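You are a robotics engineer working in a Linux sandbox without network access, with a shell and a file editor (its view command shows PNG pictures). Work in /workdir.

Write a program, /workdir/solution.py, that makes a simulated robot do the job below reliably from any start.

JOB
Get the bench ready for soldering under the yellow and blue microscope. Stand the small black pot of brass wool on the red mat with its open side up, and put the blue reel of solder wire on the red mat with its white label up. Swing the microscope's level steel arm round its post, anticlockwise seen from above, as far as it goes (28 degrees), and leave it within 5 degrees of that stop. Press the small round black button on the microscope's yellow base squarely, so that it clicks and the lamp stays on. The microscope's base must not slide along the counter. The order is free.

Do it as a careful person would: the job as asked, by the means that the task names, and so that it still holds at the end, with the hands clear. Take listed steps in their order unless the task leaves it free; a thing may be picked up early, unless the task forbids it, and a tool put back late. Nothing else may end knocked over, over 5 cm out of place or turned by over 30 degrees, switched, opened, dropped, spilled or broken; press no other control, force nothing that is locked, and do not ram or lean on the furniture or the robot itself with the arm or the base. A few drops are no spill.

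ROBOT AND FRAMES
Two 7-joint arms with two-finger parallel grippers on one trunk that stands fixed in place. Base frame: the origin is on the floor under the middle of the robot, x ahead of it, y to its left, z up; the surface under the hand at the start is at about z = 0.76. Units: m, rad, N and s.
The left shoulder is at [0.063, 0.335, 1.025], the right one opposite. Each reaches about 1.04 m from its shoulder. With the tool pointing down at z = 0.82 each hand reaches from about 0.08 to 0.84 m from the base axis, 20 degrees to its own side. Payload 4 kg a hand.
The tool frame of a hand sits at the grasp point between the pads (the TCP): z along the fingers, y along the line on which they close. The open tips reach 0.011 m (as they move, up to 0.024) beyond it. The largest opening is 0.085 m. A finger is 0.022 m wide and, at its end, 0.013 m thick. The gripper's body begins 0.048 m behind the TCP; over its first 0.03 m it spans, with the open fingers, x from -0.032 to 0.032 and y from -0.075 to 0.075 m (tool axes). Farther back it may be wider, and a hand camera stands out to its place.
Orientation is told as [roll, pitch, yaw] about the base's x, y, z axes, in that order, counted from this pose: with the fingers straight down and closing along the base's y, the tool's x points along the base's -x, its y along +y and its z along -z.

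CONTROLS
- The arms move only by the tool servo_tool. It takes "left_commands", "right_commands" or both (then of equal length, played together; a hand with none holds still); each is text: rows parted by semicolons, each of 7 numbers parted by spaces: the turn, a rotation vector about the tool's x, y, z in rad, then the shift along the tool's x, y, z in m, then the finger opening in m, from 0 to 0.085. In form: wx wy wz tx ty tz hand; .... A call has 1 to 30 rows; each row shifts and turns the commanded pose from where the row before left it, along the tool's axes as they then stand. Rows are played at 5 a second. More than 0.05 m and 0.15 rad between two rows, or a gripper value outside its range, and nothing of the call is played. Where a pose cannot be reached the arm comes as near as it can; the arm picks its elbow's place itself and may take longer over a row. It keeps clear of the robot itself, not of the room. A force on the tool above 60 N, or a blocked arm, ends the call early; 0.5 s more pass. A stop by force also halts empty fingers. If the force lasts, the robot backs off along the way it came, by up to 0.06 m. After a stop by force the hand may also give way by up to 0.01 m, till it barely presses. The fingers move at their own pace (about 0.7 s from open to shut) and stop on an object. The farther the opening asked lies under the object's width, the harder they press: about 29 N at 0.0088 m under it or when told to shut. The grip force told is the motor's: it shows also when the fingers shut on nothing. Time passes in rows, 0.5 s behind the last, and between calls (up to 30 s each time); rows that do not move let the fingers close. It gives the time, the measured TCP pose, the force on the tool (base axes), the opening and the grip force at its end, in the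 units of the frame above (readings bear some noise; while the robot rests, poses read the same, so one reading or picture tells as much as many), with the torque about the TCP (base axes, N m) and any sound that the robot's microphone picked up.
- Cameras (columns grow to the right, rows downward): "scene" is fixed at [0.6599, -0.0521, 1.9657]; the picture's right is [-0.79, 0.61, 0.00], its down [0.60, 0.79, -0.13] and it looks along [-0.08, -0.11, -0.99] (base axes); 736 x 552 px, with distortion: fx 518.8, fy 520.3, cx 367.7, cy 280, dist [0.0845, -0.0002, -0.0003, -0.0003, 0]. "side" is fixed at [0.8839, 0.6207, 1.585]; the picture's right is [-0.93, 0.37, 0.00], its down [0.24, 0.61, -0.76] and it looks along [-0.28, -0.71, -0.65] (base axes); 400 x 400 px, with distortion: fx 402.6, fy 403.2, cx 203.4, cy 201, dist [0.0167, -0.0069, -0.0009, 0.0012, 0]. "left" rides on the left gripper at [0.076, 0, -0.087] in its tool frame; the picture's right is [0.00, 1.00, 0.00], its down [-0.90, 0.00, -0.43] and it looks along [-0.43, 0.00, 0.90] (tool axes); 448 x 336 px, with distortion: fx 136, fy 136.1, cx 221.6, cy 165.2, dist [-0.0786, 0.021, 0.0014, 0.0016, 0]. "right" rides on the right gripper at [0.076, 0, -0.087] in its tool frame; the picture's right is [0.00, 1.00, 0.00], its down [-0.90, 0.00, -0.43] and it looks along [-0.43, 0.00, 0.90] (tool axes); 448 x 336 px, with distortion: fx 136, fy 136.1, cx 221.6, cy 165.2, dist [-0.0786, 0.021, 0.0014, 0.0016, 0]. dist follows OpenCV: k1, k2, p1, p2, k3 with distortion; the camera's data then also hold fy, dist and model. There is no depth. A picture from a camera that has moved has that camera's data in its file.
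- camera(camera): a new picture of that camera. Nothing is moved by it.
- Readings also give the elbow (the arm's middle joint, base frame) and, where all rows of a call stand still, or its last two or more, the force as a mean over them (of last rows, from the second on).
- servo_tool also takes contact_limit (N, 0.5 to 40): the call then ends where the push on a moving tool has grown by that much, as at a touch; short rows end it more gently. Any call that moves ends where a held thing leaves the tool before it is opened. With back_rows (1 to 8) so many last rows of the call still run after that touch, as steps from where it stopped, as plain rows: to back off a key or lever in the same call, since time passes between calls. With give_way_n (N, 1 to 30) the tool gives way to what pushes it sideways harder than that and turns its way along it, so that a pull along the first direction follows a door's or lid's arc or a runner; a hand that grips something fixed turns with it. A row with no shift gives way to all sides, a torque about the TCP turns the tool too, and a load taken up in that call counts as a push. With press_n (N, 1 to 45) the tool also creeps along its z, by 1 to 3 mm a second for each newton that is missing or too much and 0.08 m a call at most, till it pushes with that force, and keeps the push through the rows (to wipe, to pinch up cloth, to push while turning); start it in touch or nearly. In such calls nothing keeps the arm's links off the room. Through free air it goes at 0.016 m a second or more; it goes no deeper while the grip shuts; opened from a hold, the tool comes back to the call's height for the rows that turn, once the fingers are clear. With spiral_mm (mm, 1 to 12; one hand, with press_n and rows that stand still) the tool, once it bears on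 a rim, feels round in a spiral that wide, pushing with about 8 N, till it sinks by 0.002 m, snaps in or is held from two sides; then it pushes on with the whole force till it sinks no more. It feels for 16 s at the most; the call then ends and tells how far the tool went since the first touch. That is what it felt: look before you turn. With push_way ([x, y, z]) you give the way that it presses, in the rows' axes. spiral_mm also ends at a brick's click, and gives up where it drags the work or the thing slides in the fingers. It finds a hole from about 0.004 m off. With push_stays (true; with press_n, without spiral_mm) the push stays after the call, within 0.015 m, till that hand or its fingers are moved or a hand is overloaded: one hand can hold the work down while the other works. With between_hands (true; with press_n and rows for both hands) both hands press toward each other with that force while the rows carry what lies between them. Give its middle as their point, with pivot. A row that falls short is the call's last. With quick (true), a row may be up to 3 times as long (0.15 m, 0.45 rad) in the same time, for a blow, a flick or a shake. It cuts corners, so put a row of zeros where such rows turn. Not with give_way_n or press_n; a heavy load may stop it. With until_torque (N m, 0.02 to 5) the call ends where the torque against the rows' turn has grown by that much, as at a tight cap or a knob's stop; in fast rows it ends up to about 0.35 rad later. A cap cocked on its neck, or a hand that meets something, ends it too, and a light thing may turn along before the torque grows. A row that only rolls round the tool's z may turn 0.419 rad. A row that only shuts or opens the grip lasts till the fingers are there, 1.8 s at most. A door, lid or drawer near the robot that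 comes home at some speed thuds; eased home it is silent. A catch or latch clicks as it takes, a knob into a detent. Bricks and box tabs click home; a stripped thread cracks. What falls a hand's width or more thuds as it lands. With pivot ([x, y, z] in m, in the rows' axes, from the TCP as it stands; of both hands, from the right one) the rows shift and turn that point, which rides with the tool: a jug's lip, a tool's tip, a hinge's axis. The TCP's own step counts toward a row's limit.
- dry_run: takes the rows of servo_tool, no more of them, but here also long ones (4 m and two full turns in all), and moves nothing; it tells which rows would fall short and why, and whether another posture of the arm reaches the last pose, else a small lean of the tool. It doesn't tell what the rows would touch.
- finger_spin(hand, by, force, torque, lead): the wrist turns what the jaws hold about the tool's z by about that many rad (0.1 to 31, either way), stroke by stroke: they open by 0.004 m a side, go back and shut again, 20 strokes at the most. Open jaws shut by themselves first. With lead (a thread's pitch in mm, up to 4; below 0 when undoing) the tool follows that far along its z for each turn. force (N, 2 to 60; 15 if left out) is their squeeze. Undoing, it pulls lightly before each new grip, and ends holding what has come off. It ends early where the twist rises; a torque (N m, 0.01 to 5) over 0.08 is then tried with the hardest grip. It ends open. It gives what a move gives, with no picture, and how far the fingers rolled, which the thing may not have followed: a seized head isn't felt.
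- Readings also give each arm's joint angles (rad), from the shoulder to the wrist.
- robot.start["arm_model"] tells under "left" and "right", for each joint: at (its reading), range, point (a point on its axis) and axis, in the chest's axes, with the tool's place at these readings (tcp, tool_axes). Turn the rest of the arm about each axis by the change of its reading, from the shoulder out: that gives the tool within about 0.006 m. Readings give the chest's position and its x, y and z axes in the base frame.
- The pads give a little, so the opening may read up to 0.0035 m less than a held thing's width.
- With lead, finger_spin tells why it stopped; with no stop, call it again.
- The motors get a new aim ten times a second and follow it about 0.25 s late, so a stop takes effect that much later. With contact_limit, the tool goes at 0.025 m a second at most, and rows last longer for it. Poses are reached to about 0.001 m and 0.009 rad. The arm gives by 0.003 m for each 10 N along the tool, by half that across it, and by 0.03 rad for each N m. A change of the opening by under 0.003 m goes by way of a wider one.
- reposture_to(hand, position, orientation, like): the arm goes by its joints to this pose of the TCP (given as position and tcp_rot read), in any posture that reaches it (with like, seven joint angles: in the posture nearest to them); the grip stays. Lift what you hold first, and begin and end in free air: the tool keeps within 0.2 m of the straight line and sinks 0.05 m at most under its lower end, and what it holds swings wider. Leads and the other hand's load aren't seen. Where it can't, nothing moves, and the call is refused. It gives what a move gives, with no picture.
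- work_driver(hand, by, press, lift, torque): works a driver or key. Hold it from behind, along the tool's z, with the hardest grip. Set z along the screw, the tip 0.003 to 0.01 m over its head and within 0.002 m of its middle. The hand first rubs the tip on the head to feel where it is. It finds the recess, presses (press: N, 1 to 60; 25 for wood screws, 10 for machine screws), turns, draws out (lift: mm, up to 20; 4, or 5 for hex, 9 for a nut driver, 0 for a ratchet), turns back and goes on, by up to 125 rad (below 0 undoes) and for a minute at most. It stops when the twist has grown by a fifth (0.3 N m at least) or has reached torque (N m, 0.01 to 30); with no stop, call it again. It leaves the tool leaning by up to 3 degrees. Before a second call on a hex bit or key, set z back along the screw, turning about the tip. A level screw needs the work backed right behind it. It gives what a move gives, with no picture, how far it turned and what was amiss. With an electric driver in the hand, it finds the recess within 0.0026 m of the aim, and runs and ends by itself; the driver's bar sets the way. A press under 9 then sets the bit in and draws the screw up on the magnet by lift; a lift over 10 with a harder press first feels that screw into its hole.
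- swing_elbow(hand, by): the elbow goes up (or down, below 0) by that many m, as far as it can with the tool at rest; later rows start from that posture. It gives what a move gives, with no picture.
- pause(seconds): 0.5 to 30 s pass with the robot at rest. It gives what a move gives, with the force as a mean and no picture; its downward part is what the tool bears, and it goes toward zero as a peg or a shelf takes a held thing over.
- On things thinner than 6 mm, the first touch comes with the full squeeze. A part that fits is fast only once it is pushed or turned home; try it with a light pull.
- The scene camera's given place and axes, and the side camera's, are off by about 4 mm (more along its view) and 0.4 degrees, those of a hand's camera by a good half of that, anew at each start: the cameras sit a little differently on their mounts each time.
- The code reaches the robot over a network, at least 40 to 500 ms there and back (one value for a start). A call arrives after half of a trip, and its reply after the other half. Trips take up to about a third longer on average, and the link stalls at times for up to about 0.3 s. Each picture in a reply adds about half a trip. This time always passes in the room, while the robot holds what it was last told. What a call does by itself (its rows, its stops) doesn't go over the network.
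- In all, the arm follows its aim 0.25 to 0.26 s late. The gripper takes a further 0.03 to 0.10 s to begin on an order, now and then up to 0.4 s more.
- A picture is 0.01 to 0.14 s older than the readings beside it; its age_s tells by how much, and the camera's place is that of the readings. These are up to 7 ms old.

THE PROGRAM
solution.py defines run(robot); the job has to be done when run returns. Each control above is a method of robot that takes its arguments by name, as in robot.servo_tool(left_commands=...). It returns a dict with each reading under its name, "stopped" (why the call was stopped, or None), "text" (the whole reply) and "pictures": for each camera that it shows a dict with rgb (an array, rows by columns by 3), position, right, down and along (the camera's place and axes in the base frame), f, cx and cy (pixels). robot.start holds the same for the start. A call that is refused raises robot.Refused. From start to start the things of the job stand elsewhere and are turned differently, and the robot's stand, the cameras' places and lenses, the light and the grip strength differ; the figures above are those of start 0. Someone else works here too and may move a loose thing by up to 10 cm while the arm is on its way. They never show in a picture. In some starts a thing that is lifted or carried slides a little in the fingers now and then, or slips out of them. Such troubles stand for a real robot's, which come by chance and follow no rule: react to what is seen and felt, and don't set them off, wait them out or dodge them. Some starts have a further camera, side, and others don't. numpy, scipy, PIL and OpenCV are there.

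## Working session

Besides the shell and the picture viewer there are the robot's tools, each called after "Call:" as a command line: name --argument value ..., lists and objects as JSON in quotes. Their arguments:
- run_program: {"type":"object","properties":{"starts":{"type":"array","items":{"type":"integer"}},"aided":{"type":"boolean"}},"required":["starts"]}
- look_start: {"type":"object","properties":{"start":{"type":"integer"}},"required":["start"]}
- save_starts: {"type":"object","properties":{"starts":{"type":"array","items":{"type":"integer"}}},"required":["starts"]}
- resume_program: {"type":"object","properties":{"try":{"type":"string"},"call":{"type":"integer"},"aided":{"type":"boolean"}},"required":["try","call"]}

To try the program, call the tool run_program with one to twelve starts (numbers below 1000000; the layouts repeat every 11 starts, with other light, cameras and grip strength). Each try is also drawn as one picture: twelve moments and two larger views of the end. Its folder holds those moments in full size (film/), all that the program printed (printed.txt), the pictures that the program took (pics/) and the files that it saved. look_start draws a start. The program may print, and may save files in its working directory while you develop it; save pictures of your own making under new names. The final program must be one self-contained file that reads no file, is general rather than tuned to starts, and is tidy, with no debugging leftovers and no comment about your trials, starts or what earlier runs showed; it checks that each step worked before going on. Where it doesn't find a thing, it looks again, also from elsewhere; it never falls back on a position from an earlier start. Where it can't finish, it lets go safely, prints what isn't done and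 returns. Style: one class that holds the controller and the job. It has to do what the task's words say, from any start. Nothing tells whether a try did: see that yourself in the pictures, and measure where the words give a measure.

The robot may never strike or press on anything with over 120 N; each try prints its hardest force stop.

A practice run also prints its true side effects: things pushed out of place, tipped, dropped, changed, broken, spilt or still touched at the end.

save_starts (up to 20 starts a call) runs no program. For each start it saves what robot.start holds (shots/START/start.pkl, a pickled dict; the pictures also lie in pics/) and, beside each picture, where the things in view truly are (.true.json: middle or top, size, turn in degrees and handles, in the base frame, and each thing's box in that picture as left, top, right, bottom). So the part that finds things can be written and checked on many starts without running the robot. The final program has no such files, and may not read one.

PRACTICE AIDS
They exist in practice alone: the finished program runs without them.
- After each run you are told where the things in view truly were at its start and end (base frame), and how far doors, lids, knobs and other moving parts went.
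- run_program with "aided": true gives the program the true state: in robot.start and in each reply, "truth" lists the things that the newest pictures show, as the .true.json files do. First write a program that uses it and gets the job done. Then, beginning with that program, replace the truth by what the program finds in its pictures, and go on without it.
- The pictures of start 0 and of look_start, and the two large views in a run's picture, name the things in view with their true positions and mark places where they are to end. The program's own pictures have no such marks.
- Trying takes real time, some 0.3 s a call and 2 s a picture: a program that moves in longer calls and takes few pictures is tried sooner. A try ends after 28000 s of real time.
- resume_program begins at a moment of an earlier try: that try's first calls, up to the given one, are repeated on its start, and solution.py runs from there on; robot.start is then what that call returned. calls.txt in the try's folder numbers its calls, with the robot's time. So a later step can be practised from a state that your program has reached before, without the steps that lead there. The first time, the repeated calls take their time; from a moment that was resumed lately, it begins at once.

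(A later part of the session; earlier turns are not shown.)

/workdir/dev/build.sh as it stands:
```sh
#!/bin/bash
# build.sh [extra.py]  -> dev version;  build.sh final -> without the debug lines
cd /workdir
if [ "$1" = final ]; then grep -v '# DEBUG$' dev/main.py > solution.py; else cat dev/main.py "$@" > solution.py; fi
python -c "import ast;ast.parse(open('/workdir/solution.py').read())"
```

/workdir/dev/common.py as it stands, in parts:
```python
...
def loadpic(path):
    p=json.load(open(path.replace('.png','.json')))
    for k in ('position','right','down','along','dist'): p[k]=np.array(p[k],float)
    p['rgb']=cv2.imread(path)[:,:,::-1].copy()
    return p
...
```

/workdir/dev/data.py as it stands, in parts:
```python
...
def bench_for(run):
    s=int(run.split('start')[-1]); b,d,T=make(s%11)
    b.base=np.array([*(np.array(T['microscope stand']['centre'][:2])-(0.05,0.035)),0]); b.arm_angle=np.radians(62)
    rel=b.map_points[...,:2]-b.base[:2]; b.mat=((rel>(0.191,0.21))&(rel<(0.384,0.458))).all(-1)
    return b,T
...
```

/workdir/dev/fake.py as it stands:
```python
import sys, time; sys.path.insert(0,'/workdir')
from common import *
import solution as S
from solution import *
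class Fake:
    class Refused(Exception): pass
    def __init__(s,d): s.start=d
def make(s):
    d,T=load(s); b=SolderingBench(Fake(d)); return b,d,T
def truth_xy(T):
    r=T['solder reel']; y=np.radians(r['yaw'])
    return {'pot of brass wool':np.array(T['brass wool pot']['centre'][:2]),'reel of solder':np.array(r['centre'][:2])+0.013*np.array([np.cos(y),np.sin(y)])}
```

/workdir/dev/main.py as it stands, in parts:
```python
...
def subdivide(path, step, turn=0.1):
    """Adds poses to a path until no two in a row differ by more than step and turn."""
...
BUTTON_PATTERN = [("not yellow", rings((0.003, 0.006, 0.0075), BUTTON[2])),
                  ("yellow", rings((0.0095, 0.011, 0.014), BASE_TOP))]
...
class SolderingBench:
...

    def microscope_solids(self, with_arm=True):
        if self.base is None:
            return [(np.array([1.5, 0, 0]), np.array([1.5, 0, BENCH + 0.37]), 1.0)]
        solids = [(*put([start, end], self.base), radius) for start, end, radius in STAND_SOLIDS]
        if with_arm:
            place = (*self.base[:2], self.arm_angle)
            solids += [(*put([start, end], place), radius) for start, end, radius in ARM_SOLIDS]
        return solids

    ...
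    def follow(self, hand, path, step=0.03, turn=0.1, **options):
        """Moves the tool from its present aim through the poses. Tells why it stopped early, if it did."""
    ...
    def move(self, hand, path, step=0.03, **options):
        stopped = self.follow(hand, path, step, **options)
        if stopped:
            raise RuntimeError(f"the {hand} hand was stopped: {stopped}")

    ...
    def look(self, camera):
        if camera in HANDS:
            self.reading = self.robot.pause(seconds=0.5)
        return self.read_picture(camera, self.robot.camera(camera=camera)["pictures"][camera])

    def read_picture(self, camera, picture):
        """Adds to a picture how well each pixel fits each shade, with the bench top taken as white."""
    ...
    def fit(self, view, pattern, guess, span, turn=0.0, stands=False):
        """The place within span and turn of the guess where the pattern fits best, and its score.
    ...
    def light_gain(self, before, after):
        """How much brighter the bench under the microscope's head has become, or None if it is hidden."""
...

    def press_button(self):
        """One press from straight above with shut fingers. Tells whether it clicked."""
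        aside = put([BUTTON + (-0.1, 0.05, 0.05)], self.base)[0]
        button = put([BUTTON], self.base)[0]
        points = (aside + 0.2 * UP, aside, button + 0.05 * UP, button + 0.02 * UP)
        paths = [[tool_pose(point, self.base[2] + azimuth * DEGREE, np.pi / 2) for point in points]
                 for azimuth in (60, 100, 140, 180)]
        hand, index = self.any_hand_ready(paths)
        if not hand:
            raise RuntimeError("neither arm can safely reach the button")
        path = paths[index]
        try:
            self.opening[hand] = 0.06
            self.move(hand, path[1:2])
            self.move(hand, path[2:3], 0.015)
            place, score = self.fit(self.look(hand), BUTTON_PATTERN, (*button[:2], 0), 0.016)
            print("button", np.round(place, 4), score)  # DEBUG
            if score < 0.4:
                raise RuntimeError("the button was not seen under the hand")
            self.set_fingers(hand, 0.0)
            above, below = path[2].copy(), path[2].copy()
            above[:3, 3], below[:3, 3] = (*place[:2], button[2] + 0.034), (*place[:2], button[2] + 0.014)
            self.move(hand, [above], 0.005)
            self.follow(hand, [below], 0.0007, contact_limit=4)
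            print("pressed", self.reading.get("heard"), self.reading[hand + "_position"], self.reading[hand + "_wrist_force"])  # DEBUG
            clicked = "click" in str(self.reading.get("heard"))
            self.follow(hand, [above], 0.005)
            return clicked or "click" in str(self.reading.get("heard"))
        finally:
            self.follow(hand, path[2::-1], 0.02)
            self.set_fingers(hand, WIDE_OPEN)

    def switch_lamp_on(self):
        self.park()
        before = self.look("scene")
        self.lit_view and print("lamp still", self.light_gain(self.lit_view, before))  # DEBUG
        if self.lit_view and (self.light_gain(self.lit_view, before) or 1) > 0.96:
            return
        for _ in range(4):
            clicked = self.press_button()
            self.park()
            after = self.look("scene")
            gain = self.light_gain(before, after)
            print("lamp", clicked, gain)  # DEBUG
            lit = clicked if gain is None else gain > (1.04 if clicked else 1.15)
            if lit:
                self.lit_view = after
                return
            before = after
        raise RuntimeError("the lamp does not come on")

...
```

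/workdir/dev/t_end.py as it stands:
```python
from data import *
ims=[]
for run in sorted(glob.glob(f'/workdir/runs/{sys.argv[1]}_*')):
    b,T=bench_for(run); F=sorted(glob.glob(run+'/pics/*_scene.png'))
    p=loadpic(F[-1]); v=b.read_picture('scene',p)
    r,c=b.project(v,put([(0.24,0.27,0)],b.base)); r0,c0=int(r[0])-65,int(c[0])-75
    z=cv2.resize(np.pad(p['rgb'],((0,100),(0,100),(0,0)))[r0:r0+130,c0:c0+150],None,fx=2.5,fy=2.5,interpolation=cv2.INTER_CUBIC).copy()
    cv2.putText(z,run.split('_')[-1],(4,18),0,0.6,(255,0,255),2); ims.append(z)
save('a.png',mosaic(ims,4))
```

```bash
cd /workdir/dev; cat > t_lamp6.py <<'EOF'
from data import *
for run in sorted(glob.glob('/workdir/runs/02[01]_*')):
    b,T=bench_for(run); F=sorted(glob.glob(run+'/pics/*_scene.png'))
    b.arm_angle=np.radians(38); off=b.read_picture('scene',loadpic(F[2])); on=b.read_picture('scene',loadpic(F[3])); g=b.light_gain(off,on)
    b.arm_angle=np.radians(61.7); end=b.read_picture('scene',loadpic(F[-1]))
    b.places={'a':b.base[:2]+(0.226,0.25),'b':b.base[:2]+(0.29,0.245)}
    print(run.split('_')[-1],'press gain %.3f'%g,'end vs off %.3f'%b.light_gain(off,end),'hand pics',len(glob.glob(run+'/pics/*_right.png'))+len(glob.glob(run+'/pics/*_left.png')),'scene',len(F))
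EOF
python t_lamp6.py; python t_end.py 021
```

```text
start38 press gain 1.261 end vs off 1.084 hand pics 13 scene 23
start39 press gain 1.272 end vs off 1.151 hand pics 15 scene 23
start40 press gain 1.238 end vs off 1.108 hand pics 13 scene 23
start41 press gain 1.241 end vs off 1.122 hand pics 23 scene 26
start42 press gain 1.204 end vs off 1.124 hand pics 16 scene 24
start43 press gain 1.204 end vs off 1.090 hand pics 13 scene 23
start44 press gain 1.217 end vs off 1.115 hand pics 18 scene 25
start45 press gain 1.251 end vs off 1.109 hand pics 15 scene 24
start46 press gain 1.211 end vs off 1.108 hand pics 13 scene 23
start47 press gain 1.255 end vs off 1.112 hand pics 13 scene 23
start48 press gain 1.188 end vs off 1.124 hand pics 13 scene 23
start1001 press gain 1.208 end vs off 1.138 hand pics 17 scene 25
start10019 press gain 1.192 end vs off 1.090 hand pics 13 scene 23
start11021 press gain 1.275 end vs off 1.112 hand pics 11 scene 22
start2003 press gain 1.200 end vs off 1.115 hand pics 13 scene 23
start3005 press gain 1.266 end vs off 1.146 hand pics 13 scene 23
start4007 press gain 1.246 end vs off 1.082 hand pics 17 scene 25
start5009 press gain 1.205 end vs off 1.076 hand pics 15 scene 24
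start6011 press gain 1.235 end vs off 1.127 hand pics 13 scene 23
start7013 press gain 1.185 end vs off 1.105 hand pics 16 scene 24
start8015 press gain 1.193 end vs off 1.085 hand pics 13 scene 23
start9017 press gain 1.161 end vs off 1.061 hand pics 13 scene 23
```

View /workdir/view/a.png

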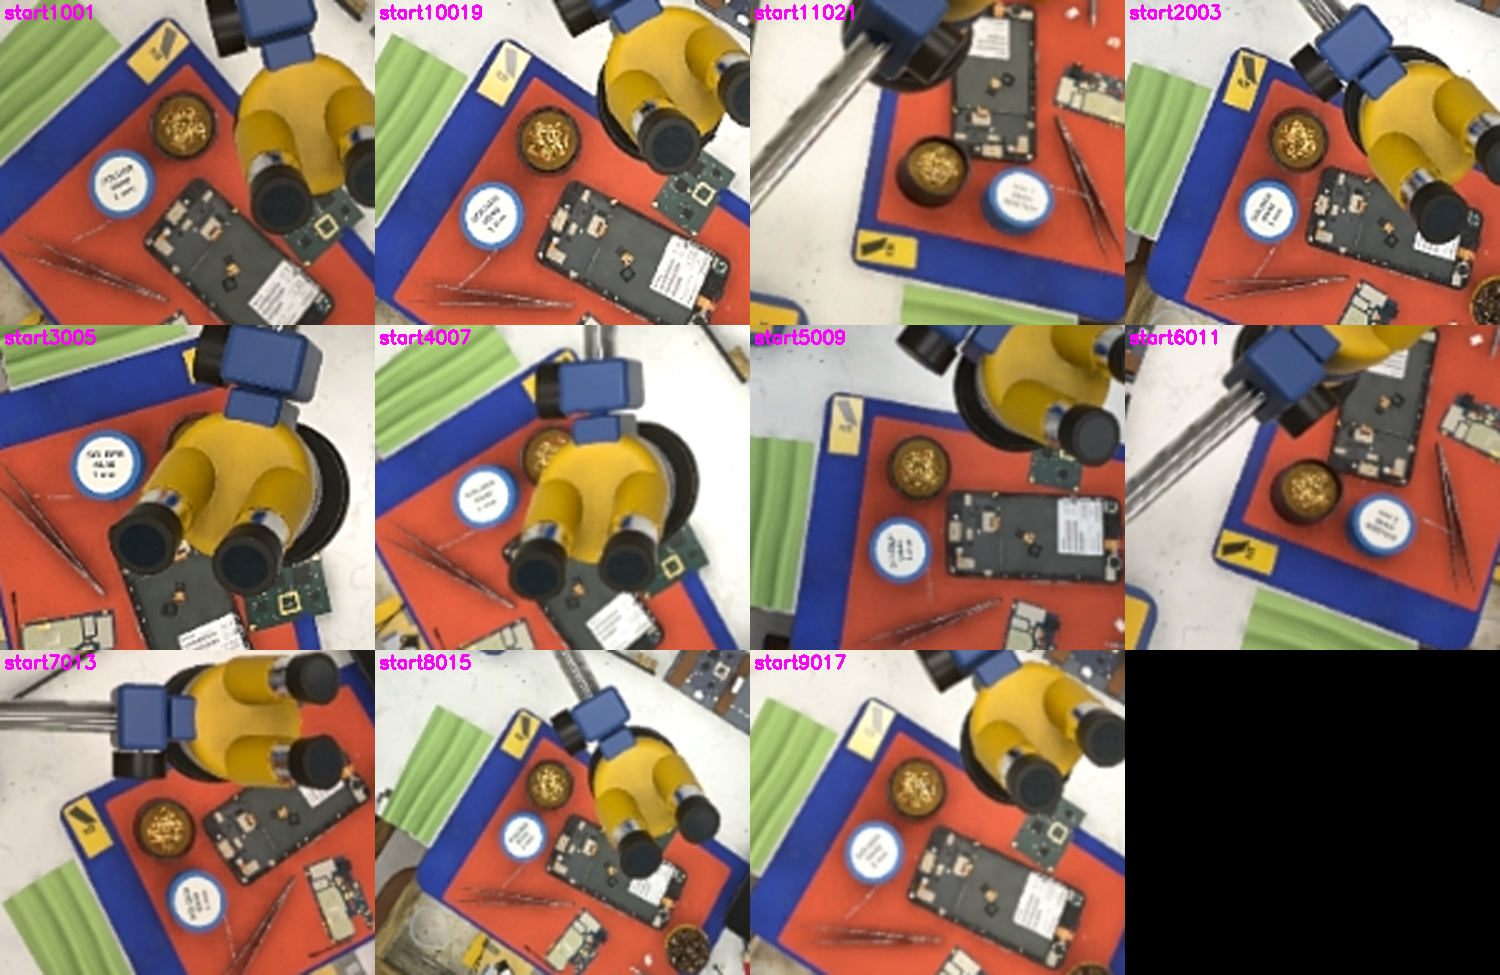

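```bash
cd /workdir; grep -h -E "^pressed" runs/0*/printed.txt | cut -c1-140 | tail -24; grep -h -E "^lamp " runs/0*/printed.txt | grep -v still | cut -c1-16 | sort | uniq -c | sort -rn | head -30 | tr '\n' ';'
```

```text
pressed click, click [0.6393, -0.1237, 0.8068] [0.3, 0.8, 1.0]
pressed click, click [0.5903, -0.0742, 0.807] [-0.3, 0.1, 1.5]
pressed click, click [0.5897, -0.173, 0.807] [0.7, -0.1, 1.7]
pressed click, click [0.5888, -0.2263, 0.8068] [-0.4, 0.5, 1.2]
pressed click, click [0.5902, -0.2268, 0.8068] [-0.3, 0.4, 2.1]
pressed click, click [0.59, -0.0762, 0.8067] [-0.3, 0.6, 2.1]
pressed click, click [0.6393, -0.1757, 0.8068] [0.3, 0.6, 1.5]
pressed click, click [0.5903, -0.2265, 0.807] [-0.2, -0.1, 1.0]
pressed click, click [0.5906, 0.0228, 0.8068] [0.2, 0.9, 1.7]
pressed click, click [0.5888, -0.0773, 0.8068] [-0.4, -0.1, 2.2]
pressed click, click [0.5883, -0.1797, 0.8067] [1.5, 0.9, 1.1]
pressed click, click [0.5888, -0.2251, 0.8071] [-0.8, 0.0, 1.1]
pressed click, click [0.5886, -0.1754, 0.8069] [0.5, -0.3, 1.4]
pressed click, click [0.6377, -0.1246, 0.8069] [0.0, 0.3, 1.9]
pressed click, click [0.5907, -0.1763, 0.8068] [-0.3, 0.6, 0.9]
pressed click, click [0.5907, -0.0756, 0.8068] [-0.2, 0.6, 2.0]
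pressed click, click [0.5904, -0.176, 0.8069] [-0.4, -0.4, 1.6]
pressed click, click [0.5901, -0.0762, 0.8067] [-0.5, 0.6, 2.2]
pressed click, click [0.5876, -0.0748, 0.8067] [0.0, -1.0, 1.1]
pressed click, click [0.5892, -0.2228, 0.807] [0.0, -0.2, 1.2]
pressed click, click [0.5908, -0.224, 0.807] [-0.1, -0.6, 1.3]
pressed click, click [0.5896, -0.078, 0.8068] [0.3, 0.4, 1.8]
pressed click, click [0.5887, 0.0258, 0.807] [0.1, 0.2, 1.8]
pressed click, click [0.5913, -0.1747, 0.807] [0.0, 0.2, 1.5]
      2 lamp True 1.3964;      1 lamp True None;      1 lamp True 1.3949;      1 lamp True 1.3946;      1 lamp True 1.3649;      1 lamp True 1.3495;      1 lamp True 1.3449;      1 lamp True 1.3425;      1 lamp True 1.3324;      1 lamp True 1.3087;      1 lamp True 1.3070;      1 lamp True 1.3053;      1 lamp True 1.3021;      1 lamp True 1.3012;      1 lamp True 1.3007;      1 lamp True 1.2940;      1 lamp True 1.2893;      1 lamp True 1.2853;      1 lamp True 1.2772;      1 lamp True 1.2750;      1 lamp True 1.2735;      1 lamp True 1.2707;      1 lamp True 1.2543;      1 lamp True 1.2419;      1 lamp True 1.2373;      1 lamp True 1.2326;      1 lamp True 1.2135;      1 lamp True 1.1588;
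```

```bash
cd /workdir; cp solution.py dev/solution_22of22.py; cp dev/main.py dev/main_v4.py; python - <<'EOF'
p='dev/main.py'
s=open(p).read()
def rep(a,b):
    global s
    assert s.count(a)==1,(s.count(a),a)
    s=s.replace(a,b)
rep('''    def press_button(self):
''','''    def press_button(self, force):
''')
rep('''            self.move(hand, path[2:3], 0.015)
            place, score = self.fit(self.look(hand), BUTTON_PATTERN, (*button[:2], 0), 0.016)
            print("button", np.round(place, 4), score)  # DEBUG
            if score < 0.4:
                raise RuntimeError("the button was not seen under the hand")
''','''            for pose in (path[2], subdivide(path[1:3], 0.06)[1], path[1]):
                self.move(hand, [pose], 0.015)
                place, score = self.fit(self.look(hand), BUTTON_PATTERN, (*button[:2], 0), 0.016)
                print("button", np.round(place, 4), score)  # DEBUG
                if score > 0.4:
                    break
            else:
                raise RuntimeError("the button was not seen from close by")
''')
rep('''            self.move(hand, [above], 0.005)
            self.follow(hand, [below], 0.0007, contact_limit=4)
''','''            self.move(hand, [path[2], above], 0.005)
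            self.follow(hand, [below], 0.0007, contact_limit=force)
''')
rep('''        for _ in range(4):
            clicked = self.press_button()
''','''        for force in (4, 6, 8, 10):
            clicked = self.press_button(force)
''')
rep('''    def microscope_solids(self, with_arm=True):
''','''    def microscope_solids(self, with_arm=True):
        """Until the microscope is found, the whole far part of the bench counts as filled up to its height."""
''')
open(p,'w').write(s)
EOF
dev/build.sh final; awk 'length > 120' solution.py; md5sum solution.py; sed -n '/def press_button/,/def measure_arm_angle/p' solution.py
```

```text
2ed9ac494b4514e88dd9a3a01e3732cf  solution.py
    def press_button(self, force):
        """One press from straight above with shut fingers. Tells whether it clicked."""
        aside = put([BUTTON + (-0.1, 0.05, 0.05)], self.base)[0]
        button = put([BUTTON], self.base)[0]
        points = (aside + 0.2 * UP, aside, button + 0.05 * UP, button + 0.02 * UP)
        paths = [[tool_pose(point, self.base[2] + azimuth * DEGREE, np.pi / 2) for point in points]
                 for azimuth in (60, 100, 140, 180)]
        hand, index = self.any_hand_ready(paths)
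        if not hand:
            raise RuntimeError("neither arm can safely reach the button")
        path = paths[index]
        try:
            self.opening[hand] = 0.06
            self.move(hand, path[1:2])
            for pose in (path[2], subdivide(path[1:3], 0.06)[1], path[1]):
                self.move(hand, [pose], 0.015)
                place, score = self.fit(self.look(hand), BUTTON_PATTERN, (*button[:2], 0), 0.016)
                if score > 0.4:
                    break
            else:
                raise RuntimeError("the button was not seen from close by")
            self.set_fingers(hand, 0.0)
            above, below = path[2].copy(), path[2].copy()
            above[:3, 3], below[:3, 3] = (*place[:2], button[2] + 0.034), (*place[:2], button[2] + 0.014)
            self.move(hand, [path[2], above], 0.005)
            self.follow(hand, [below], 0.0007, contact_limit=force)
            clicked = "click" in str(self.reading.get("heard"))
            self.follow(hand, [above], 0.005)
            return clicked or "click" in str(self.reading.get("heard"))
        finally:
            self.follow(hand, path[2::-1], 0.02)
            self.set_fingers(hand, WIDE_OPEN)

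    def switch_lamp_on(self):
        self.park()
        before = self.look("scene")
        if self.lit_view and (self.light_gain(self.lit_view, before) or 1) > 0.96:
            return
        for force in (4, 6, 8, 10):
            clicked = self.press_button(force)
            self.park()
            after = self.look("scene")
            gain = self.light_gain(before, after)
            lit = clicked if gain is None else gain > (1.04 if clicked else 1.15)
            if lit:
                self.lit_view = after
                return
            before = after
        raise RuntimeError("the lamp does not come on")

    def measure_arm_angle(self):
```

Call:
run_program --starts '[49,50,51,52,53,54,55,56,57,58,59,60]'

```text
start 49: the program ran to its end; ended at 508 s after 239 calls; force stops 0; side effects: none; picture: runs/022_start49/film.png
truly, at the start (base frame, m): brass wool pot middle [0.323, -0.471, 0.774], turned -2.0 degrees; red silicone mat middle [0.887, 0.014, 0.764], turned 90.0 degrees; solder reel middle [0.405, -0.145, 0.771], turned -167.0 degrees; microscope arm middle [0.724, -0.223, 1.021], turned to 0.0 degrees (shut 0.0, open 28.0); microscope lamp key middle [0.59, -0.225, 0.783], slid to -0.0 (shut 0.0, open 0.002); microscope stand middle [0.65, -0.285, 0.93], turned 90.0 degrees; stock bottle cap middle [0.52, -0.535, 0.894], turned 90.0 degrees; alcohol stock bottle middle [0.52, -0.535, 0.829], turned 90.0 degrees; brass wool middle [0.323, -0.471, 0.779], slid to -0.0 (shut 0.0, open 0.011); white parts tray middle [0.535, 0.04, 0.766], turned 90.0 degrees; glass wash dish middle [0.519, -0.44, 0.775], turned 90.0 degrees; blue precision screwdriver middle [0.565, -0.075, 0.763], turned 178.0 degrees;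 holder's sprung jaw middle [0.635, 0.039, 0.776], slid to 0.0027 (shut 0.0, open 0.036); gold precision screwdriver middle [0.565, -0.097, 0.763], turned -180.0 degrees; navy donor board middle [0.635, 0.011, 0.769], turned 90.0 degrees; green scrap tray middle [0.535, 0.15, 0.766], turned 90.0 degrees
truly, at the end (base frame, m): brass wool pot middle [0.827, -0.061, 0.781], turned 133.0 degrees; red silicone mat middle [0.887, 0.014, 0.764], turned 90.0 degrees; solder reel middle [0.895, -0.08, 0.776], turned 160.0 degrees; microscope arm middle [0.674, -0.182, 1.021], turned to 23.7 degrees (shut 0.0, open 28.0); microscope lamp key middle [0.59, -0.225, 0.783], slid to -0.0 (shut 0.0, open 0.002); microscope stand middle [0.65, -0.285, 0.93], turned 90.0 degrees; stock bottle cap middle [0.52, -0.535, 0.894], turned 90.0 degrees; alcohol stock bottle middle [0.52, -0.535, 0.829], turned 90.0 degrees; screen warmer plug middle [0.53, 0.595, 0.801], turned 90.0 degrees
truly, parts that move: microscope arm turns from 0 (shut) to 28 (open) degrees: 0 at the start, 0 to 28 on the way, 23.7 at the end; microscope lamp key slides from 0 (shut) to 2 (open) mm: -0 at the start, -0 to 1.2 on the way, -0 at the end; brass wool slides from 0 (shut) to 11 (open) mm: -0 at the start, -0 to -0 on the way, -0 at the end; holder's sprung jaw slides from 0 (shut) to 36 (open) mm: 2.7 at the start, 2.7 to 2.7 on the way, 2.7 at the end; meter dial turns from 0 (shut) to 90 (open) degrees: 0 at the start, 0 to 0 on the way, 0 at the end; focus knob turns from 0 (shut) to 300 (open) degrees: -0 at the start, -0 to -0 on the way, -0 at the end; microscope head slides from 0 (shut) to 40 (open) mm: -0 at the start, -0 to -0 on the way, -0 at the end; iron heat dial turns from 0 (shut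) to 200 (open) degrees: 0 at the start, 0 to 0 on the way, 0 at the end
Done: switching the lamp on.
Done: swinging the microscope's arm.
Done: putting the reel of solder on the mat.
Done: putting the pot of brass wool on the mat.
Done: taking the hands clear.

start 50: the program ran to its end; ended at 467 s after 220 calls; force stops 0; side effects: none; picture: runs/022_start50/film.png
truly, at the start (base frame, m): brass wool pot middle [0.278, -0.168, 0.774], turned 124.0 degrees; red silicone mat middle [0.887, 0.014, 0.764], turned 90.0 degrees; solder reel middle [0.337, -0.33, 0.771], turned -49.0 degrees; microscope arm middle [0.724, -0.223, 1.021], turned to 0.0 degrees (shut 0.0, open 28.0); microscope lamp key middle [0.59, -0.225, 0.783], slid to -0.0 (shut 0.0, open 0.002); microscope stand middle [0.65, -0.285, 0.93], turned 90.0 degrees; white parts tray middle [0.535, 0.04, 0.766], turned 90.0 degrees; holder's sprung jaw middle [0.635, 0.039, 0.776], slid to 0.0027 (shut 0.0, open 0.036); green scrap tray middle [0.535, 0.15, 0.766], turned 90.0 degrees; blue precision screwdriver middle [0.565, -0.075, 0.763], turned 178.0 degrees; navy donor board middle [0.635, 0.011, 0.769], turned 90.0 degrees; gold precision screwdriver middle [0.565, -0.097, 0.763], turned -180.0 degrees; board holder middle [0.635, 0.03, 0.769], turned 90.0 degrees; green precision screwdriver middle [0.565, -0.119, 0.763], turned -178.0 degrees
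truly, at the end (base frame, m): brass wool pot middle [0.833, -0.069, 0.779], turned 45.0 degrees; red silicone mat middle [0.887, 0.014, 0.764], turned 90.0 degrees; solder reel middle [0.898, -0.085, 0.776], turned 101.0 degrees; microscope arm middle [0.674, -0.182, 1.021], turned to 23.7 degrees (shut 0.0, open 28.0); microscope lamp key middle [0.59, -0.225, 0.783], slid to -0.0 (shut 0.0, open 0.002); microscope stand middle [0.65, -0.285, 0.93], turned 90.0 degrees; stock bottle cap middle [0.52, -0.535, 0.894], turned 90.0 degrees; alcohol stock bottle middle [0.52, -0.535, 0.829], turned 90.0 degrees; screen warmer plug middle [0.53, 0.595, 0.801], turned 90.0 degrees
truly, parts that move: microscope arm turns from 0 (shut) to 28 (open) degrees: 0 at the start, 0 to 28 on the way, 23.7 at the end; microscope lamp key slides from 0 (shut) to 2 (open) mm: -0 at the start, -0 to 1.2 on the way, -0 at the end; holder's sprung jaw slides from 0 (shut) to 36 (open) mm: 2.7 at the start, 2.7 to 2.7 on the way, 2.7 at the end; meter dial turns from 0 (shut) to 90 (open) degrees: 0 at the start, 0 to 0 on the way, 0 at the end; brass wool slides from 0 (shut) to 11 (open) mm: -0 at the start, -0 to -0 on the way, -0 at the end; focus knob turns from 0 (shut) to 300 (open) degrees: -0 at the start, -0 to -0 on the way, -0 at the end; microscope head slides from 0 (shut) to 40 (open) mm: -0 at the start, -0 to -0 on the way, -0 at the end; steel tweezers arm turns from 0 (shut) to 6 (open) degrees: 0 at the start, 0 to 0 on the way, 0 at the end
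Done: switching the lamp on.
Done: swinging the microscope's arm.
Done: putting the reel of solder on the mat.
Done: putting the pot of brass wool on the mat.
Done: taking the hands clear.

start 51: the program ran to its end; ended at 517 s after 231 calls; force stops 0; side effects: none; picture: runs/022_start51/film.png
truly, at the start (base frame, m): brass wool pot middle [0.258, -0.169, 0.774], turned 109.0 degrees; red silicone mat middle [0.887, 0.164, 0.764], turned 90.0 degrees; solder reel middle [0.365, -0.144, 0.771], turned -60.0 degrees; microscope arm middle [0.724, -0.073, 1.021], turned to 0.0 degrees (shut 0.0, open 28.0); microscope lamp key middle [0.59, -0.075, 0.783], slid to -0.0 (shut 0.0, open 0.002); microscope stand middle [0.65, -0.135, 0.93], turned 90.0 degrees; stock bottle cap middle [0.52, -0.385, 0.894], turned 90.0 degrees; brass wool middle [0.258, -0.169, 0.779], slid to -0.0 (shut 0.0, open 0.011)
truly, at the end (base frame, m): brass wool pot middle [0.83, 0.084, 0.779], turned 11.0 degrees; red silicone mat middle [0.887, 0.164, 0.764], turned 90.0 degrees; solder reel middle [0.906, 0.074, 0.776], turned 163.0 degrees; microscope arm middle [0.674, -0.032, 1.021], turned to 23.7 degrees (shut 0.0, open 28.0); microscope lamp key middle [0.59, -0.075, 0.783], slid to -0.0 (shut 0.0, open 0.002); microscope stand middle [0.65, -0.135, 0.93], turned 90.0 degrees; stock bottle cap middle [0.52, -0.385, 0.894], turned 90.0 degrees
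truly, parts that move: microscope arm turns from 0 (shut) to 28 (open) degrees: 0 at the start, 0 to 28 on the way, 23.7 at the end; microscope lamp key slides from 0 (shut) to 2 (open) mm: -0 at the start, -0 to 1.2 on the way, -0 at the end; brass wool slides from 0 (shut) to 11 (open) mm: -0 at the start, -0 to -0 on the way, -0 at the end; meter dial turns from 0 (shut) to 90 (open) degrees: 0 at the start, 0 to 0 on the way, 0 at the end; focus knob turns from 0 (shut) to 300 (open) degrees: -0 at the start, -0 to -0 on the way, -0 at the end; microscope head slides from 0 (shut) to 40 (open) mm: -0 at the start, -0 to -0 on the way, -0 at the end; holder's sprung jaw slides from 0 (shut) to 36 (open) mm: 2.7 at the start, 2.7 to 2.7 on the way, 2.7 at the end; steel tweezers arm turns from 0 (shut) to 6 (open) degrees: 0 at the start, 0 to 0 on the way, 0 at the end
Done: switching the lamp on.
Done: swinging the microscope's arm.
Done: putting the reel of solder on the mat.
Done: putting the pot of brass wool on the mat.
Done: taking the hands clear.

start 52: the program ran to its end; ended at 528 s after 209 calls; force stops 0; side effects: none; picture: runs/022_start52/film.png
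truly, at the start (base frame, m): brass wool pot middle [0.378, -0.281, 0.774], turned -48.0 degrees; red silicone mat middle [0.887, 0.264, 0.764], turned 90.0 degrees; solder reel middle [0.323, 0.04, 0.771], turned -158.0 degrees; microscope arm middle [0.723, 0.027, 1.021], turned to 0.0 degrees (shut 0.0, open 28.0); microscope lamp key middle [0.59, 0.025, 0.783], slid to -0.0 (shut 0.0, open 0.002); microscope stand middle [0.65, -0.035, 0.93], turned 90.0 degrees; stock bottle cap middle [0.52, -0.285, 0.894], turned 90.0 degrees; alcohol stock bottle middle [0.52, -0.285, 0.829], turned 90.0 degrees; brass wool middle [0.378, -0.281, 0.779], slid to -0.0 (shut 0.0, open 0.011); glass wash dish middle [0.519, -0.19, 0.775], turned 90.0 degrees
truly, at the end (base frame, m): brass wool pot middle [0.823, 0.178, 0.779], turned 31.0 degrees; red silicone mat middle [0.887, 0.264, 0.764], turned 90.0 degrees; solder reel middle [0.894, 0.175, 0.776], turned 163.0 degrees; microscope arm middle [0.674, 0.068, 1.021], turned to 23.7 degrees (shut 0.0, open 28.0); microscope lamp key middle [0.59, 0.025, 0.783], slid to -0.0 (shut 0.0, open 0.002); microscope stand middle [0.65, -0.035, 0.93], turned 90.0 degrees
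truly, parts that move: microscope arm turns from 0 (shut) to 28 (open) degrees: 0 at the start, 0 to 28 on the way, 23.7 at the end; microscope lamp key slides from 0 (shut) to 2 (open) mm: -0 at the start, -0 to 1.2 on the way, -0 at the end; brass wool slides from 0 (shut) to 11 (open) mm: -0 at the start, -0 to -0 on the way, -0 at the end; meter dial turns from 0 (shut) to 90 (open) degrees: 0 at the start, 0 to 0 on the way, 0 at the end; focus knob turns from 0 (shut) to 300 (open) degrees: -0 at the start, -0 to -0 on the way, -0 at the end; microscope head slides from 0 (shut) to 40 (open) mm: -0 at the start, -0 to -0 on the way, -0 at the end; holder's sprung jaw slides from 0 (shut) to 36 (open) mm: 2.7 at the start, 2.7 to 2.7 on the way, 2.7 at the end; steel tweezers arm turns from 0 (shut) to 6 (open) degrees: 0 at the start, 0 to 0 on the way, 0 at the end
Done: switching the lamp on.
Done: swinging the microscope's arm.
Done: putting the reel of solder on the mat.
Done: putting the pot of brass wool on the mat.
Done: taking the hands clear.

start 53: the program ran to its end; ended at 481 s after 229 calls; force stops 0; side effects: none; picture: runs/022_start53/film.png
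truly, at the start (base frame, m): brass wool pot middle [0.413, -0.3, 0.774], turned -43.0 degrees; red silicone mat middle [0.887, 0.164, 0.764], turned 90.0 degrees; solder reel middle [0.363, 0.076, 0.771], turned 75.0 degrees; microscope arm middle [0.723, -0.073, 1.021], turned to 0.0 degrees (shut 0.0, open 28.0); microscope lamp key middle [0.59, -0.075, 0.783], slid to -0.0 (shut 0.0, open 0.002); microscope stand middle [0.65, -0.135, 0.93], turned 90.0 degrees; stock bottle cap middle [0.52, -0.385, 0.894], turned 90.0 degrees; brass wool middle [0.413, -0.3, 0.779], slid to -0.0 (shut 0.0, open 0.011); alcohol stock bottle middle [0.52, -0.385, 0.829], turned 90.0 degrees; glass wash dish middle [0.519, -0.29, 0.775], turned 90.0 degrees
truly, at the end (base frame, m): brass wool pot middle [0.829, 0.081, 0.779], turned 21.0 degrees; red silicone mat middle [0.887, 0.164, 0.764], turned 90.0 degrees; solder reel middle [0.899, 0.069, 0.776], turned 167.0 degrees; microscope arm middle [0.674, -0.032, 1.021], turned to 23.7 degrees (shut 0.0, open 28.0); microscope lamp key middle [0.59, -0.075, 0.783], slid to -0.0 (shut 0.0, open 0.002); microscope stand middle [0.65, -0.135, 0.93], turned 90.0 degrees; stock bottle cap middle [0.52, -0.385, 0.894], turned 90.0 degrees
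truly, parts that move: microscope arm turns from 0 (shut) to 28 (open) degrees: 0 at the start, 0 to 28 on the way, 23.7 at the end; microscope lamp key slides from 0 (shut) to 2 (open) mm: -0 at the start, -0 to 1.2 on the way, -0 at the end; brass wool slides from 0 (shut) to 11 (open) mm: -0 at the start, -0 to -0 on the way, -0 at the end; meter dial turns from 0 (shut) to 90 (open) degrees: 0 at the start, 0 to 0 on the way, 0 at the end; focus knob turns from 0 (shut) to 300 (open) degrees: -0 at the start, -0 to -0 on the way, -0 at the end; microscope head slides from 0 (shut) to 40 (open) mm: -0 at the start, -0 to -0 on the way, -0 at the end; holder's sprung jaw slides from 0 (shut) to 36 (open) mm: 2.7 at the start, 2.7 to 2.7 on the way, 2.7 at the end; steel tweezers arm turns from 0 (shut) to 6 (open) degrees: 0 at the start, 0 to 0 on the way, 0 at the end
Done: switching the lamp on.
Done: swinging the microscope's arm.
Done: putting the reel of solder on the mat.
Done: putting the pot of brass wool on the mat.
Done: taking the hands clear.

start 54: the program ran to its end; ended at 480 s after 220 calls; force stops 0; side effects: none; picture: runs/022_start54/film.png
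truly, at the start (base frame, m): brass wool pot middle [0.385, -0.386, 0.774], turned 35.0 degrees; red silicone mat middle [0.937, 0.064, 0.764], turned 90.0 degrees; solder reel middle [0.294, 0.061, 0.771], turned -102.0 degrees; microscope arm middle [0.773, -0.173, 1.021], turned to 0.0 degrees (shut 0.0, open 28.0); microscope lamp key middle [0.64, -0.175, 0.783], slid to -0.0 (shut 0.0, open 0.002); microscope stand middle [0.7, -0.235, 0.93], turned 90.0 degrees
truly, at the end (base frame, m): brass wool pot middle [0.875, -0.017, 0.779], turned 131.0 degrees; red silicone mat middle [0.937, 0.064, 0.764], turned 90.0 degrees; solder reel middle [0.95, -0.028, 0.776], turned 164.0 degrees; microscope arm middle [0.724, -0.132, 1.021], turned to 23.7 degrees (shut 0.0, open 28.0); microscope lamp key middle [0.64, -0.175, 0.783], slid to -0.0 (shut 0.0, open 0.002); microscope stand middle [0.7, -0.235, 0.93], turned 90.0 degrees; stock bottle cap middle [0.57, -0.485, 0.894], turned 90.0 degrees
truly, parts that move: microscope arm turns from 0 (shut) to 28 (open) degrees: 0 at the start, 0 to 28 on the way, 23.7 at the end; microscope lamp key slides from 0 (shut) to 2 (open) mm: -0 at the start, -0 to 1.2 on the way, -0 at the end; brass wool slides from 0 (shut) to 11 (open) mm: -0 at the start, -0 to -0 on the way, -0 at the end; focus knob turns from 0 (shut) to 300 (open) degrees: -0 at the start, -0 to -0 on the way, -0 at the end; meter dial turns from 0 (shut) to 90 (open) degrees: 0 at the start, 0 to 0 on the way, 0 at the end; holder's sprung jaw slides from 0 (shut) to 36 (open) mm: 2.7 at the start, 2.7 to 2.7 on the way, 2.7 at the end; microscope head slides from 0 (shut) to 40 (open) mm: -0 at the start, -0 to -0 on the way, -0 at the end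; steel tweezers arm turns from 0 (shut) to 6 (open) degrees: 0 at the start, 0 to 0 on the way, 0 at the end
Done: switching the lamp on.
Done: swinging the microscope's arm.
Done: putting the reel of solder on the mat.
Done: putting the pot of brass wool on the mat.
Done: taking the hands clear.

start 55: the program ran to its end; ended at 455 s after 218 calls; force stops 0; side effects: none; picture: runs/022_start55/film.png
truly, at the start (base frame, m): brass wool pot middle [0.432, -0.174, 0.774], turned 128.0 degrees; red silicone mat middle [0.887, 0.064, 0.764], turned 90.0 degrees; solder reel middle [0.261, -0.11, 0.771], turned 28.0 degrees; microscope arm middle [0.724, -0.173, 1.021], turned to 0.0 degrees (shut 0.0, open 28.0); microscope lamp key middle [0.59, -0.175, 0.783], slid to -0.0 (shut 0.0, open 0.002); microscope stand middle [0.65, -0.235, 0.93], turned 90.0 degrees; white parts tray middle [0.535, 0.09, 0.766], turned 90.0 degrees
truly, at the end (base frame, m): brass wool pot middle [0.827, -0.019, 0.779], turned -172.0 degrees; red silicone mat middle [0.887, 0.064, 0.764], turned 90.0 degrees; solder reel middle [0.905, -0.027, 0.776], turned 167.0 degrees; microscope arm middle [0.674, -0.132, 1.021], turned to 23.7 degrees (shut 0.0, open 28.0); microscope lamp key middle [0.59, -0.175, 0.783], slid to -0.0 (shut 0.0, open 0.002); microscope stand middle [0.65, -0.235, 0.93], turned 90.0 degrees; stock bottle cap middle [0.52, -0.485, 0.894], turned 90.0 degrees
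truly, parts that move: microscope arm turns from 0 (shut) to 28 (open) degrees: 0 at the start, 0 to 28 on the way, 23.7 at the end; microscope lamp key slides from 0 (shut) to 2 (open) mm: -0 at the start, -0 to 1.2 on the way, -0 at the end; meter dial turns from 0 (shut) to 90 (open) degrees: 0 at the start, 0 to 0 on the way, 0 at the end; brass wool slides from 0 (shut) to 11 (open) mm: -0 at the start, -0 to -0 on the way, -0 at the end; focus knob turns from 0 (shut) to 300 (open) degrees: -0 at the start, -0 to -0 on the way, -0 at the end; microscope head slides from 0 (shut) to 40 (open) mm: -0 at the start, -0 to -0 on the way, -0 at the end; holder's sprung jaw slides from 0 (shut) to 36 (open) mm: 2.7 at the start, 2.7 to 2.7 on the way, 2.7 at the end; steel tweezers arm turns from 0 (shut) to 6 (open) degrees: 0 at the start, 0 to 0 on the way, 0 at the end
Done: switching the lamp on.
Done: swinging the microscope's arm.
Done: putting the reel of solder on the mat.
Done: putting the pot of brass wool on the mat.
Done: taking the hands clear.

start 56: the program ran to its end; ended at 469 s after 220 calls; force stops 0; side effects: none; picture: runs/022_start56/film.png
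truly, at the start (base frame, m): brass wool pot middle [0.473, -0.351, 0.774], turned -78.0 degrees; red silicone mat middle [0.887, 0.014, 0.764], turned 90.0 degrees; solder reel middle [0.319, -0.378, 0.771], turned -39.0 degrees; microscope arm middle [0.724, -0.223, 1.021], turned to 0.0 degrees (shut 0.0, open 28.0); microscope lamp key middle [0.59, -0.225, 0.783], slid to -0.0 (shut 0.0, open 0.002); microscope stand middle [0.65, -0.285, 0.93], turned 90.0 degrees; white parts tray middle [0.535, 0.04, 0.766], turned 90.0 degrees; stock bottle cap middle [0.52, -0.535, 0.894], turned 90.0 degrees; holder's sprung jaw middle [0.635, 0.039, 0.776], slid to 0.0027 (shut 0.0, open 0.036); green scrap tray middle [0.535, 0.15, 0.766], turned 90.0 degrees; blue precision screwdriver middle [0.565, -0.075, 0.763], turned 178.0 degrees; navy donor board middle [0.635, 0.011, 0.769], turned 90.0 degrees; board holder middle [0.635, 0.03, 0.769], turned 90.0 degrees; gold precision screwdriver middle [0.565, -0.097, 0.763], turned -180.0 degrees; green precision screwdriver middle [0.565, -0.119, 0.763], turned -178.0 degrees
truly, at the end (base frame, m): brass wool pot middle [0.831, -0.068, 0.779], turned 1.0 degrees; red silicone mat middle [0.887, 0.014, 0.764], turned 90.0 degrees; solder reel middle [0.904, -0.081, 0.776], turned 166.0 degrees; microscope arm middle [0.674, -0.182, 1.021], turned to 23.7 degrees (shut 0.0, open 28.0); microscope lamp key middle [0.59, -0.225, 0.783], slid to -0.0 (shut 0.0, open 0.002); microscope stand middle [0.65, -0.285, 0.93], turned 90.0 degrees; stock bottle cap middle [0.52, -0.535, 0.894], turned 90.0 degrees; alcohol stock bottle middle [0.52, -0.535, 0.829], turned 90.0 degrees; screen warmer plug middle [0.53, 0.595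, 0.801], turned 90.0 degrees
truly, parts that move: microscope arm turns from 0 (shut) to 28 (open) degrees: 0 at the start, 0 to 28 on the way, 23.7 at the end; microscope lamp key slides from 0 (shut) to 2 (open) mm: -0 at the start, -0 to 1.2 on the way, -0 at the end; holder's sprung jaw slides from 0 (shut) to 36 (open) mm: 2.7 at the start, 2.7 to 2.7 on the way, 2.7 at the end; brass wool slides from 0 (shut) to 11 (open) mm: -0 at the start, -0 to -0 on the way, -0 at the end; meter dial turns from 0 (shut) to 90 (open) degrees: 0 at the start, 0 to 0 on the way, 0 at the end; focus knob turns from 0 (shut) to 300 (open) degrees: -0 at the start, -0 to -0 on the way, -0 at the end; microscope head slides from 0 (shut) to 40 (open) mm: -0 at the start, -0 to -0 on the way, -0 at the end; steel tweezers arm turns from 0 (shut) to 6 (open) degrees: 0 at the start, 0 to 0 on the way, 0 at the end
Done: switching the lamp on.
Done: swinging the microscope's arm.
Done: putting the reel of solder on the mat.
Done: putting the pot of brass wool on the mat.
Done: taking the hands clear.

start 57: the program ran to its end; ended at 593 s after 257 calls; force stops 0; side effects: none; picture: runs/022_start57/film.png
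truly, at the start (base frame, m): brass wool pot middle [0.408, -0.343, 0.774], turned -179.0 degrees; red silicone mat middle [0.887, 0.064, 0.764], turned 90.0 degrees; solder reel middle [0.383, 0.091, 0.771], turned -172.0 degrees; microscope arm middle [0.724, -0.173, 1.021], turned to 0.0 degrees (shut 0.0, open 28.0); microscope lamp key middle [0.59, -0.175, 0.783], slid to -0.0 (shut 0.0, open 0.002); microscope stand middle [0.65, -0.235, 0.93], turned 90.0 degrees; stock bottle cap middle [0.52, -0.485, 0.894], turned 90.0 degrees; brass wool middle [0.408, -0.343, 0.779], slid to -0.0 (shut 0.0, open 0.011); white parts tray middle [0.535, 0.09, 0.766], turned 90.0 degrees; glass wash dish middle [0.519, -0.39, 0.775], turned 90.0 degrees
truly, at the end (base frame, m): brass wool pot middle [0.828, -0.019, 0.779], turned -94.0 degrees; red silicone mat middle [0.887, 0.064, 0.764], turned 90.0 degrees; solder reel middle [0.904, -0.028, 0.776], turned 158.0 degrees; microscope arm middle [0.674, -0.132, 1.021], turned to 23.7 degrees (shut 0.0, open 28.0); microscope lamp key middle [0.59, -0.175, 0.783], slid to -0.0 (shut 0.0, open 0.002); microscope stand middle [0.65, -0.235, 0.93], turned 90.0 degrees; stock bottle cap middle [0.52, -0.485, 0.894], turned 90.0 degrees
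truly, parts that move: microscope arm turns from 0 (shut) to 28 (open) degrees: 0 at the start, 0 to 28 on the way, 23.7 at the end; microscope lamp key slides from 0 (shut) to 2 (open) mm: -0 at the start, -0 to 1.2 on the way, -0 at the end; brass wool slides from 0 (shut) to 11 (open) mm: -0 at the start, -0 to -0 on the way, -0 at the end; meter dial turns from 0 (shut) to 90 (open) degrees: 0 at the start, 0 to 0 on the way, 0 at the end; focus knob turns from 0 (shut) to 300 (open) degrees: -0 at the start, -0 to -0 on the way, -0 at the end; microscope head slides from 0 (shut) to 40 (open) mm: -0 at the start, -0 to -0 on the way, -0 at the end; holder's sprung jaw slides from 0 (shut) to 36 (open) mm: 2.7 at the start, 2.7 to 2.7 on the way, 2.7 at the end; steel tweezers arm turns from 0 (shut) to 6 (open) degrees: 0 at the start, 0 to 0 on the way, 0 at the end
Done: switching the lamp on.
Done: swinging the microscope's arm.
Done: putting the reel of solder on the mat.
Done: putting the pot of brass wool on the mat.
Done: taking the hands clear.

start 58: the program ran to its end; ended at 580 s after 241 calls; force stops 0; side effects: none; picture: runs/022_start58/film.png
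truly, at the start (base frame, m): brass wool pot middle [0.351, -0.118, 0.774], turned -11.0 degrees; red silicone mat middle [0.937, 0.114, 0.764], turned 90.0 degrees; solder reel middle [0.468, -0.192, 0.771], turned 98.0 degrees; microscope arm middle [0.773, -0.123, 1.021], turned to 0.0 degrees (shut 0.0, open 28.0); microscope lamp key middle [0.64, -0.125, 0.783], slid to -0.0 (shut 0.0, open 0.002); microscope stand middle [0.7, -0.185, 0.93], turned 90.0 degrees; stock bottle cap middle [0.57, -0.435, 0.894], turned 90.0 degrees; brass wool middle [0.351, -0.118, 0.779], slid to -0.0 (shut 0.0, open 0.011); alcohol stock bottle middle [0.57, -0.435, 0.829], turned 90.0 degrees
truly, at the end (base frame, m): brass wool pot middle [0.877, 0.028, 0.779], turned -91.0 degrees; red silicone mat middle [0.937, 0.114, 0.764], turned 90.0 degrees; solder reel middle [0.951, 0.02, 0.776], turned 169.0 degrees; microscope arm middle [0.724, -0.082, 1.021], turned to 23.7 degrees (shut 0.0, open 28.0); microscope lamp key middle [0.64, -0.125, 0.783], slid to -0.0 (shut 0.0, open 0.002); microscope stand middle [0.7, -0.185, 0.93], turned 90.0 degrees; stock bottle cap middle [0.57, -0.435, 0.894], turned 90.0 degrees
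truly, parts that move: microscope arm turns from 0 (shut) to 28 (open) degrees: 0 at the start, 0 to 28 on the way, 23.7 at the end; microscope lamp key slides from 0 (shut) to 2 (open) mm: -0 at the start, -0 to 1.2 on the way, -0 at the end; brass wool slides from 0 (shut) to 11 (open) mm: -0 at the start, -0 to -0 on the way, -0 at the end; meter dial turns from 0 (shut) to 90 (open) degrees: 0 at the start, 0 to 0 on the way, 0 at the end; focus knob turns from 0 (shut) to 300 (open) degrees: -0 at the start, -0 to -0 on the way, -0 at the end; holder's sprung jaw slides from 0 (shut) to 36 (open) mm: 2.7 at the start, 2.7 to 2.7 on the way, 2.7 at the end; microscope head slides from 0 (shut) to 40 (open) mm: -0 at the start, -0 to -0 on the way, -0 at the end; steel tweezers arm turns from 0 (shut) to 6 (open) degrees: 0 at the start, 0 to 0 on the way, 0 at the end
Done: switching the lamp on.
Done: swinging the microscope's arm.
Done: putting the reel of solder on the mat.
Done: putting the pot of brass wool on the mat.
Done: taking the hands clear.

start 59: the program ran to its end; ended at 650 s after 278 calls; force stops 0; side effects: none; picture: runs/022_start59/film.png
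truly, at the start (base frame, m): brass wool pot middle [0.419, -0.213, 0.774], turned 132.0 degrees; red silicone mat middle [0.887, 0.164, 0.764], turned 90.0 degrees; solder reel middle [0.425, 0.029, 0.771], turned 30.0 degrees; microscope arm middle [0.724, -0.073, 1.021], turned to 0.0 degrees (shut 0.0, open 28.0); microscope lamp key middle [0.59, -0.075, 0.783], slid to -0.0 (shut 0.0, open 0.002); microscope stand middle [0.65, -0.135, 0.93], turned 90.0 degrees; stock bottle cap middle [0.52, -0.385, 0.894], turned 90.0 degrees; brass wool middle [0.419, -0.213, 0.779], slid to -0.0 (shut 0.0, open 0.011)
truly, at the end (base frame, m): brass wool pot middle [0.826, 0.081, 0.779], turned -148.0 degrees; red silicone mat middle [0.887, 0.164, 0.764], turned 90.0 degrees; solder reel middle [0.899, 0.072, 0.776], turned 168.0 degrees; microscope arm middle [0.674, -0.032, 1.021], turned to 23.7 degrees (shut 0.0, open 28.0); microscope lamp key middle [0.59, -0.075, 0.783], slid to -0.0 (shut 0.0, open 0.002); microscope stand middle [0.65, -0.135, 0.93], turned 90.0 degrees; stock bottle cap middle [0.52, -0.385, 0.894], turned 90.0 degrees
truly, parts that move: microscope arm turns from 0 (shut) to 28 (open) degrees: 0 at the start, 0 to 28 on the way, 23.7 at the end; microscope lamp key slides from 0 (shut) to 2 (open) mm: -0 at the start, -0 to 1.4 on the way, -0 at the end; brass wool slides from 0 (shut) to 11 (open) mm: -0 at the start, -0 to -0 on the way, -0 at the end; meter dial turns from 0 (shut) to 90 (open) degrees: 0 at the start, 0 to 0 on the way, 0 at the end; focus knob turns from 0 (shut) to 300 (open) degrees: -0 at the start, -0 to -0 on the way, -0 at the end; microscope head slides from 0 (shut) to 40 (open) mm: -0 at the start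, -0 to -0 on the way, -0 at the end; holder's sprung jaw slides from 0 (shut) to 36 (open) mm: 2.7 at the start, 2.7 to 2.7 on the way, 2.7 at the end; steel tweezers arm turns from 0 (shut) to 6 (open) degrees: 0 at the start, 0 to 0 on the way, 0 at the end
Done: switching the lamp on.
Done: swinging the microscope's arm.
Done: putting the reel of solder on the mat.
Done: putting the pot of brass wool on the mat.
Done: taking the hands clear.

start 60: the program ran to its end; ended at 435 s after 203 calls; force stops 0; side effects: none; picture: runs/022_start60/film.png
truly, at the start (base frame, m): brass wool pot middle [0.323, -0.471, 0.774], turned -2.0 degrees; red silicone mat middle [0.887, 0.014, 0.764], turned 90.0 degrees; solder reel middle [0.405, -0.145, 0.771], turned -167.0 degrees; microscope arm middle [0.723, -0.223, 1.021], turned to 0.0 degrees (shut 0.0, open 28.0); microscope lamp key middle [0.59, -0.225, 0.783], slid to -0.0 (shut 0.0, open 0.002); microscope stand middle [0.65, -0.285, 0.93], turned 90.0 degrees; stock bottle cap middle [0.52, -0.535, 0.894], turned 90.0 degrees; white parts tray middle [0.535, 0.04, 0.766], turned 90.0 degrees; blue precision screwdriver middle [0.565, -0.075, 0.763], turned 178.0 degrees; holder's sprung jaw middle [0.635, 0.038, 0.776], slid to 0.0027 (shut 0.0, open 0.036); brass wool middle [0.323, -0.471, 0.779], slid to -0.0 (shut 0.0, open 0.011); gold precision screwdriver middle [0.565, -0.097, 0.763], turned -180.0 degrees; navy donor board middle [0.635, 0.011, 0.769], turned 90.0 degrees; green scrap tray middle [0.535, 0.15, 0.766], turned 90.0 degrees; board holder middle [0.635, 0.03, 0.769], turned 90.0 degrees; green precision screwdriver middle [0.565, -0.119, 0.763], turned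 -178.0 degrees
truly, at the end (base frame, m): brass wool pot middle [0.828, -0.072, 0.779], turned 114.0 degrees; red silicone mat middle [0.887, 0.014, 0.764], turned 90.0 degrees; solder reel middle [0.902, -0.078, 0.776], turned 159.0 degrees; microscope arm middle [0.674, -0.182, 1.021], turned to 23.7 degrees (shut 0.0, open 28.0); microscope lamp key middle [0.59, -0.225, 0.783], slid to -0.0 (shut 0.0, open 0.002); microscope stand middle [0.65, -0.285, 0.93], turned 90.0 degrees; stock bottle cap middle [0.52, -0.535, 0.894], turned 90.0 degrees; alcohol stock bottle middle [0.52, -0.535, 0.829], turned 90.0 degrees; screen warmer plug middle [0.53, 0.595, 0.801], turned 90.0 degrees
truly, parts that move: microscope arm turns from 0 (shut) to 28 (open) degrees: 0 at the start, 0 to 28 on the way, 23.7 at the end; microscope lamp key slides from 0 (shut) to 2 (open) mm: -0 at the start, -0 to 1.1 on the way, -0 at the end; holder's sprung jaw slides from 0 (shut) to 36 (open) mm: 2.7 at the start, 2.7 to 2.7 on the way, 2.7 at the end; brass wool slides from 0 (shut) to 11 (open) mm: -0 at the start, -0 to -0 on the way, -0 at the end; meter dial turns from 0 (shut) to 90 (open) degrees: 0 at the start, 0 to 0 on the way, 0 at the end; focus knob turns from 0 (shut) to 300 (open) degrees: -0 at the start, -0 to -0 on the way, -0 at the end; microscope head slides from 0 (shut) to 40 (open) mm: -0 at the start, -0 to -0 on the way, -0 at the end; iron heat dial turns from 0 (shut) to 200 (open) degrees: 0 at the start, 0 to 0 on the way, 0 at the end
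Done: switching the lamp on.
Done: swinging the microscope's arm.
Done: putting the reel of solder on the mat.
Done: putting the pot of brass wool on the mat.
Done: taking the hands clear.
```

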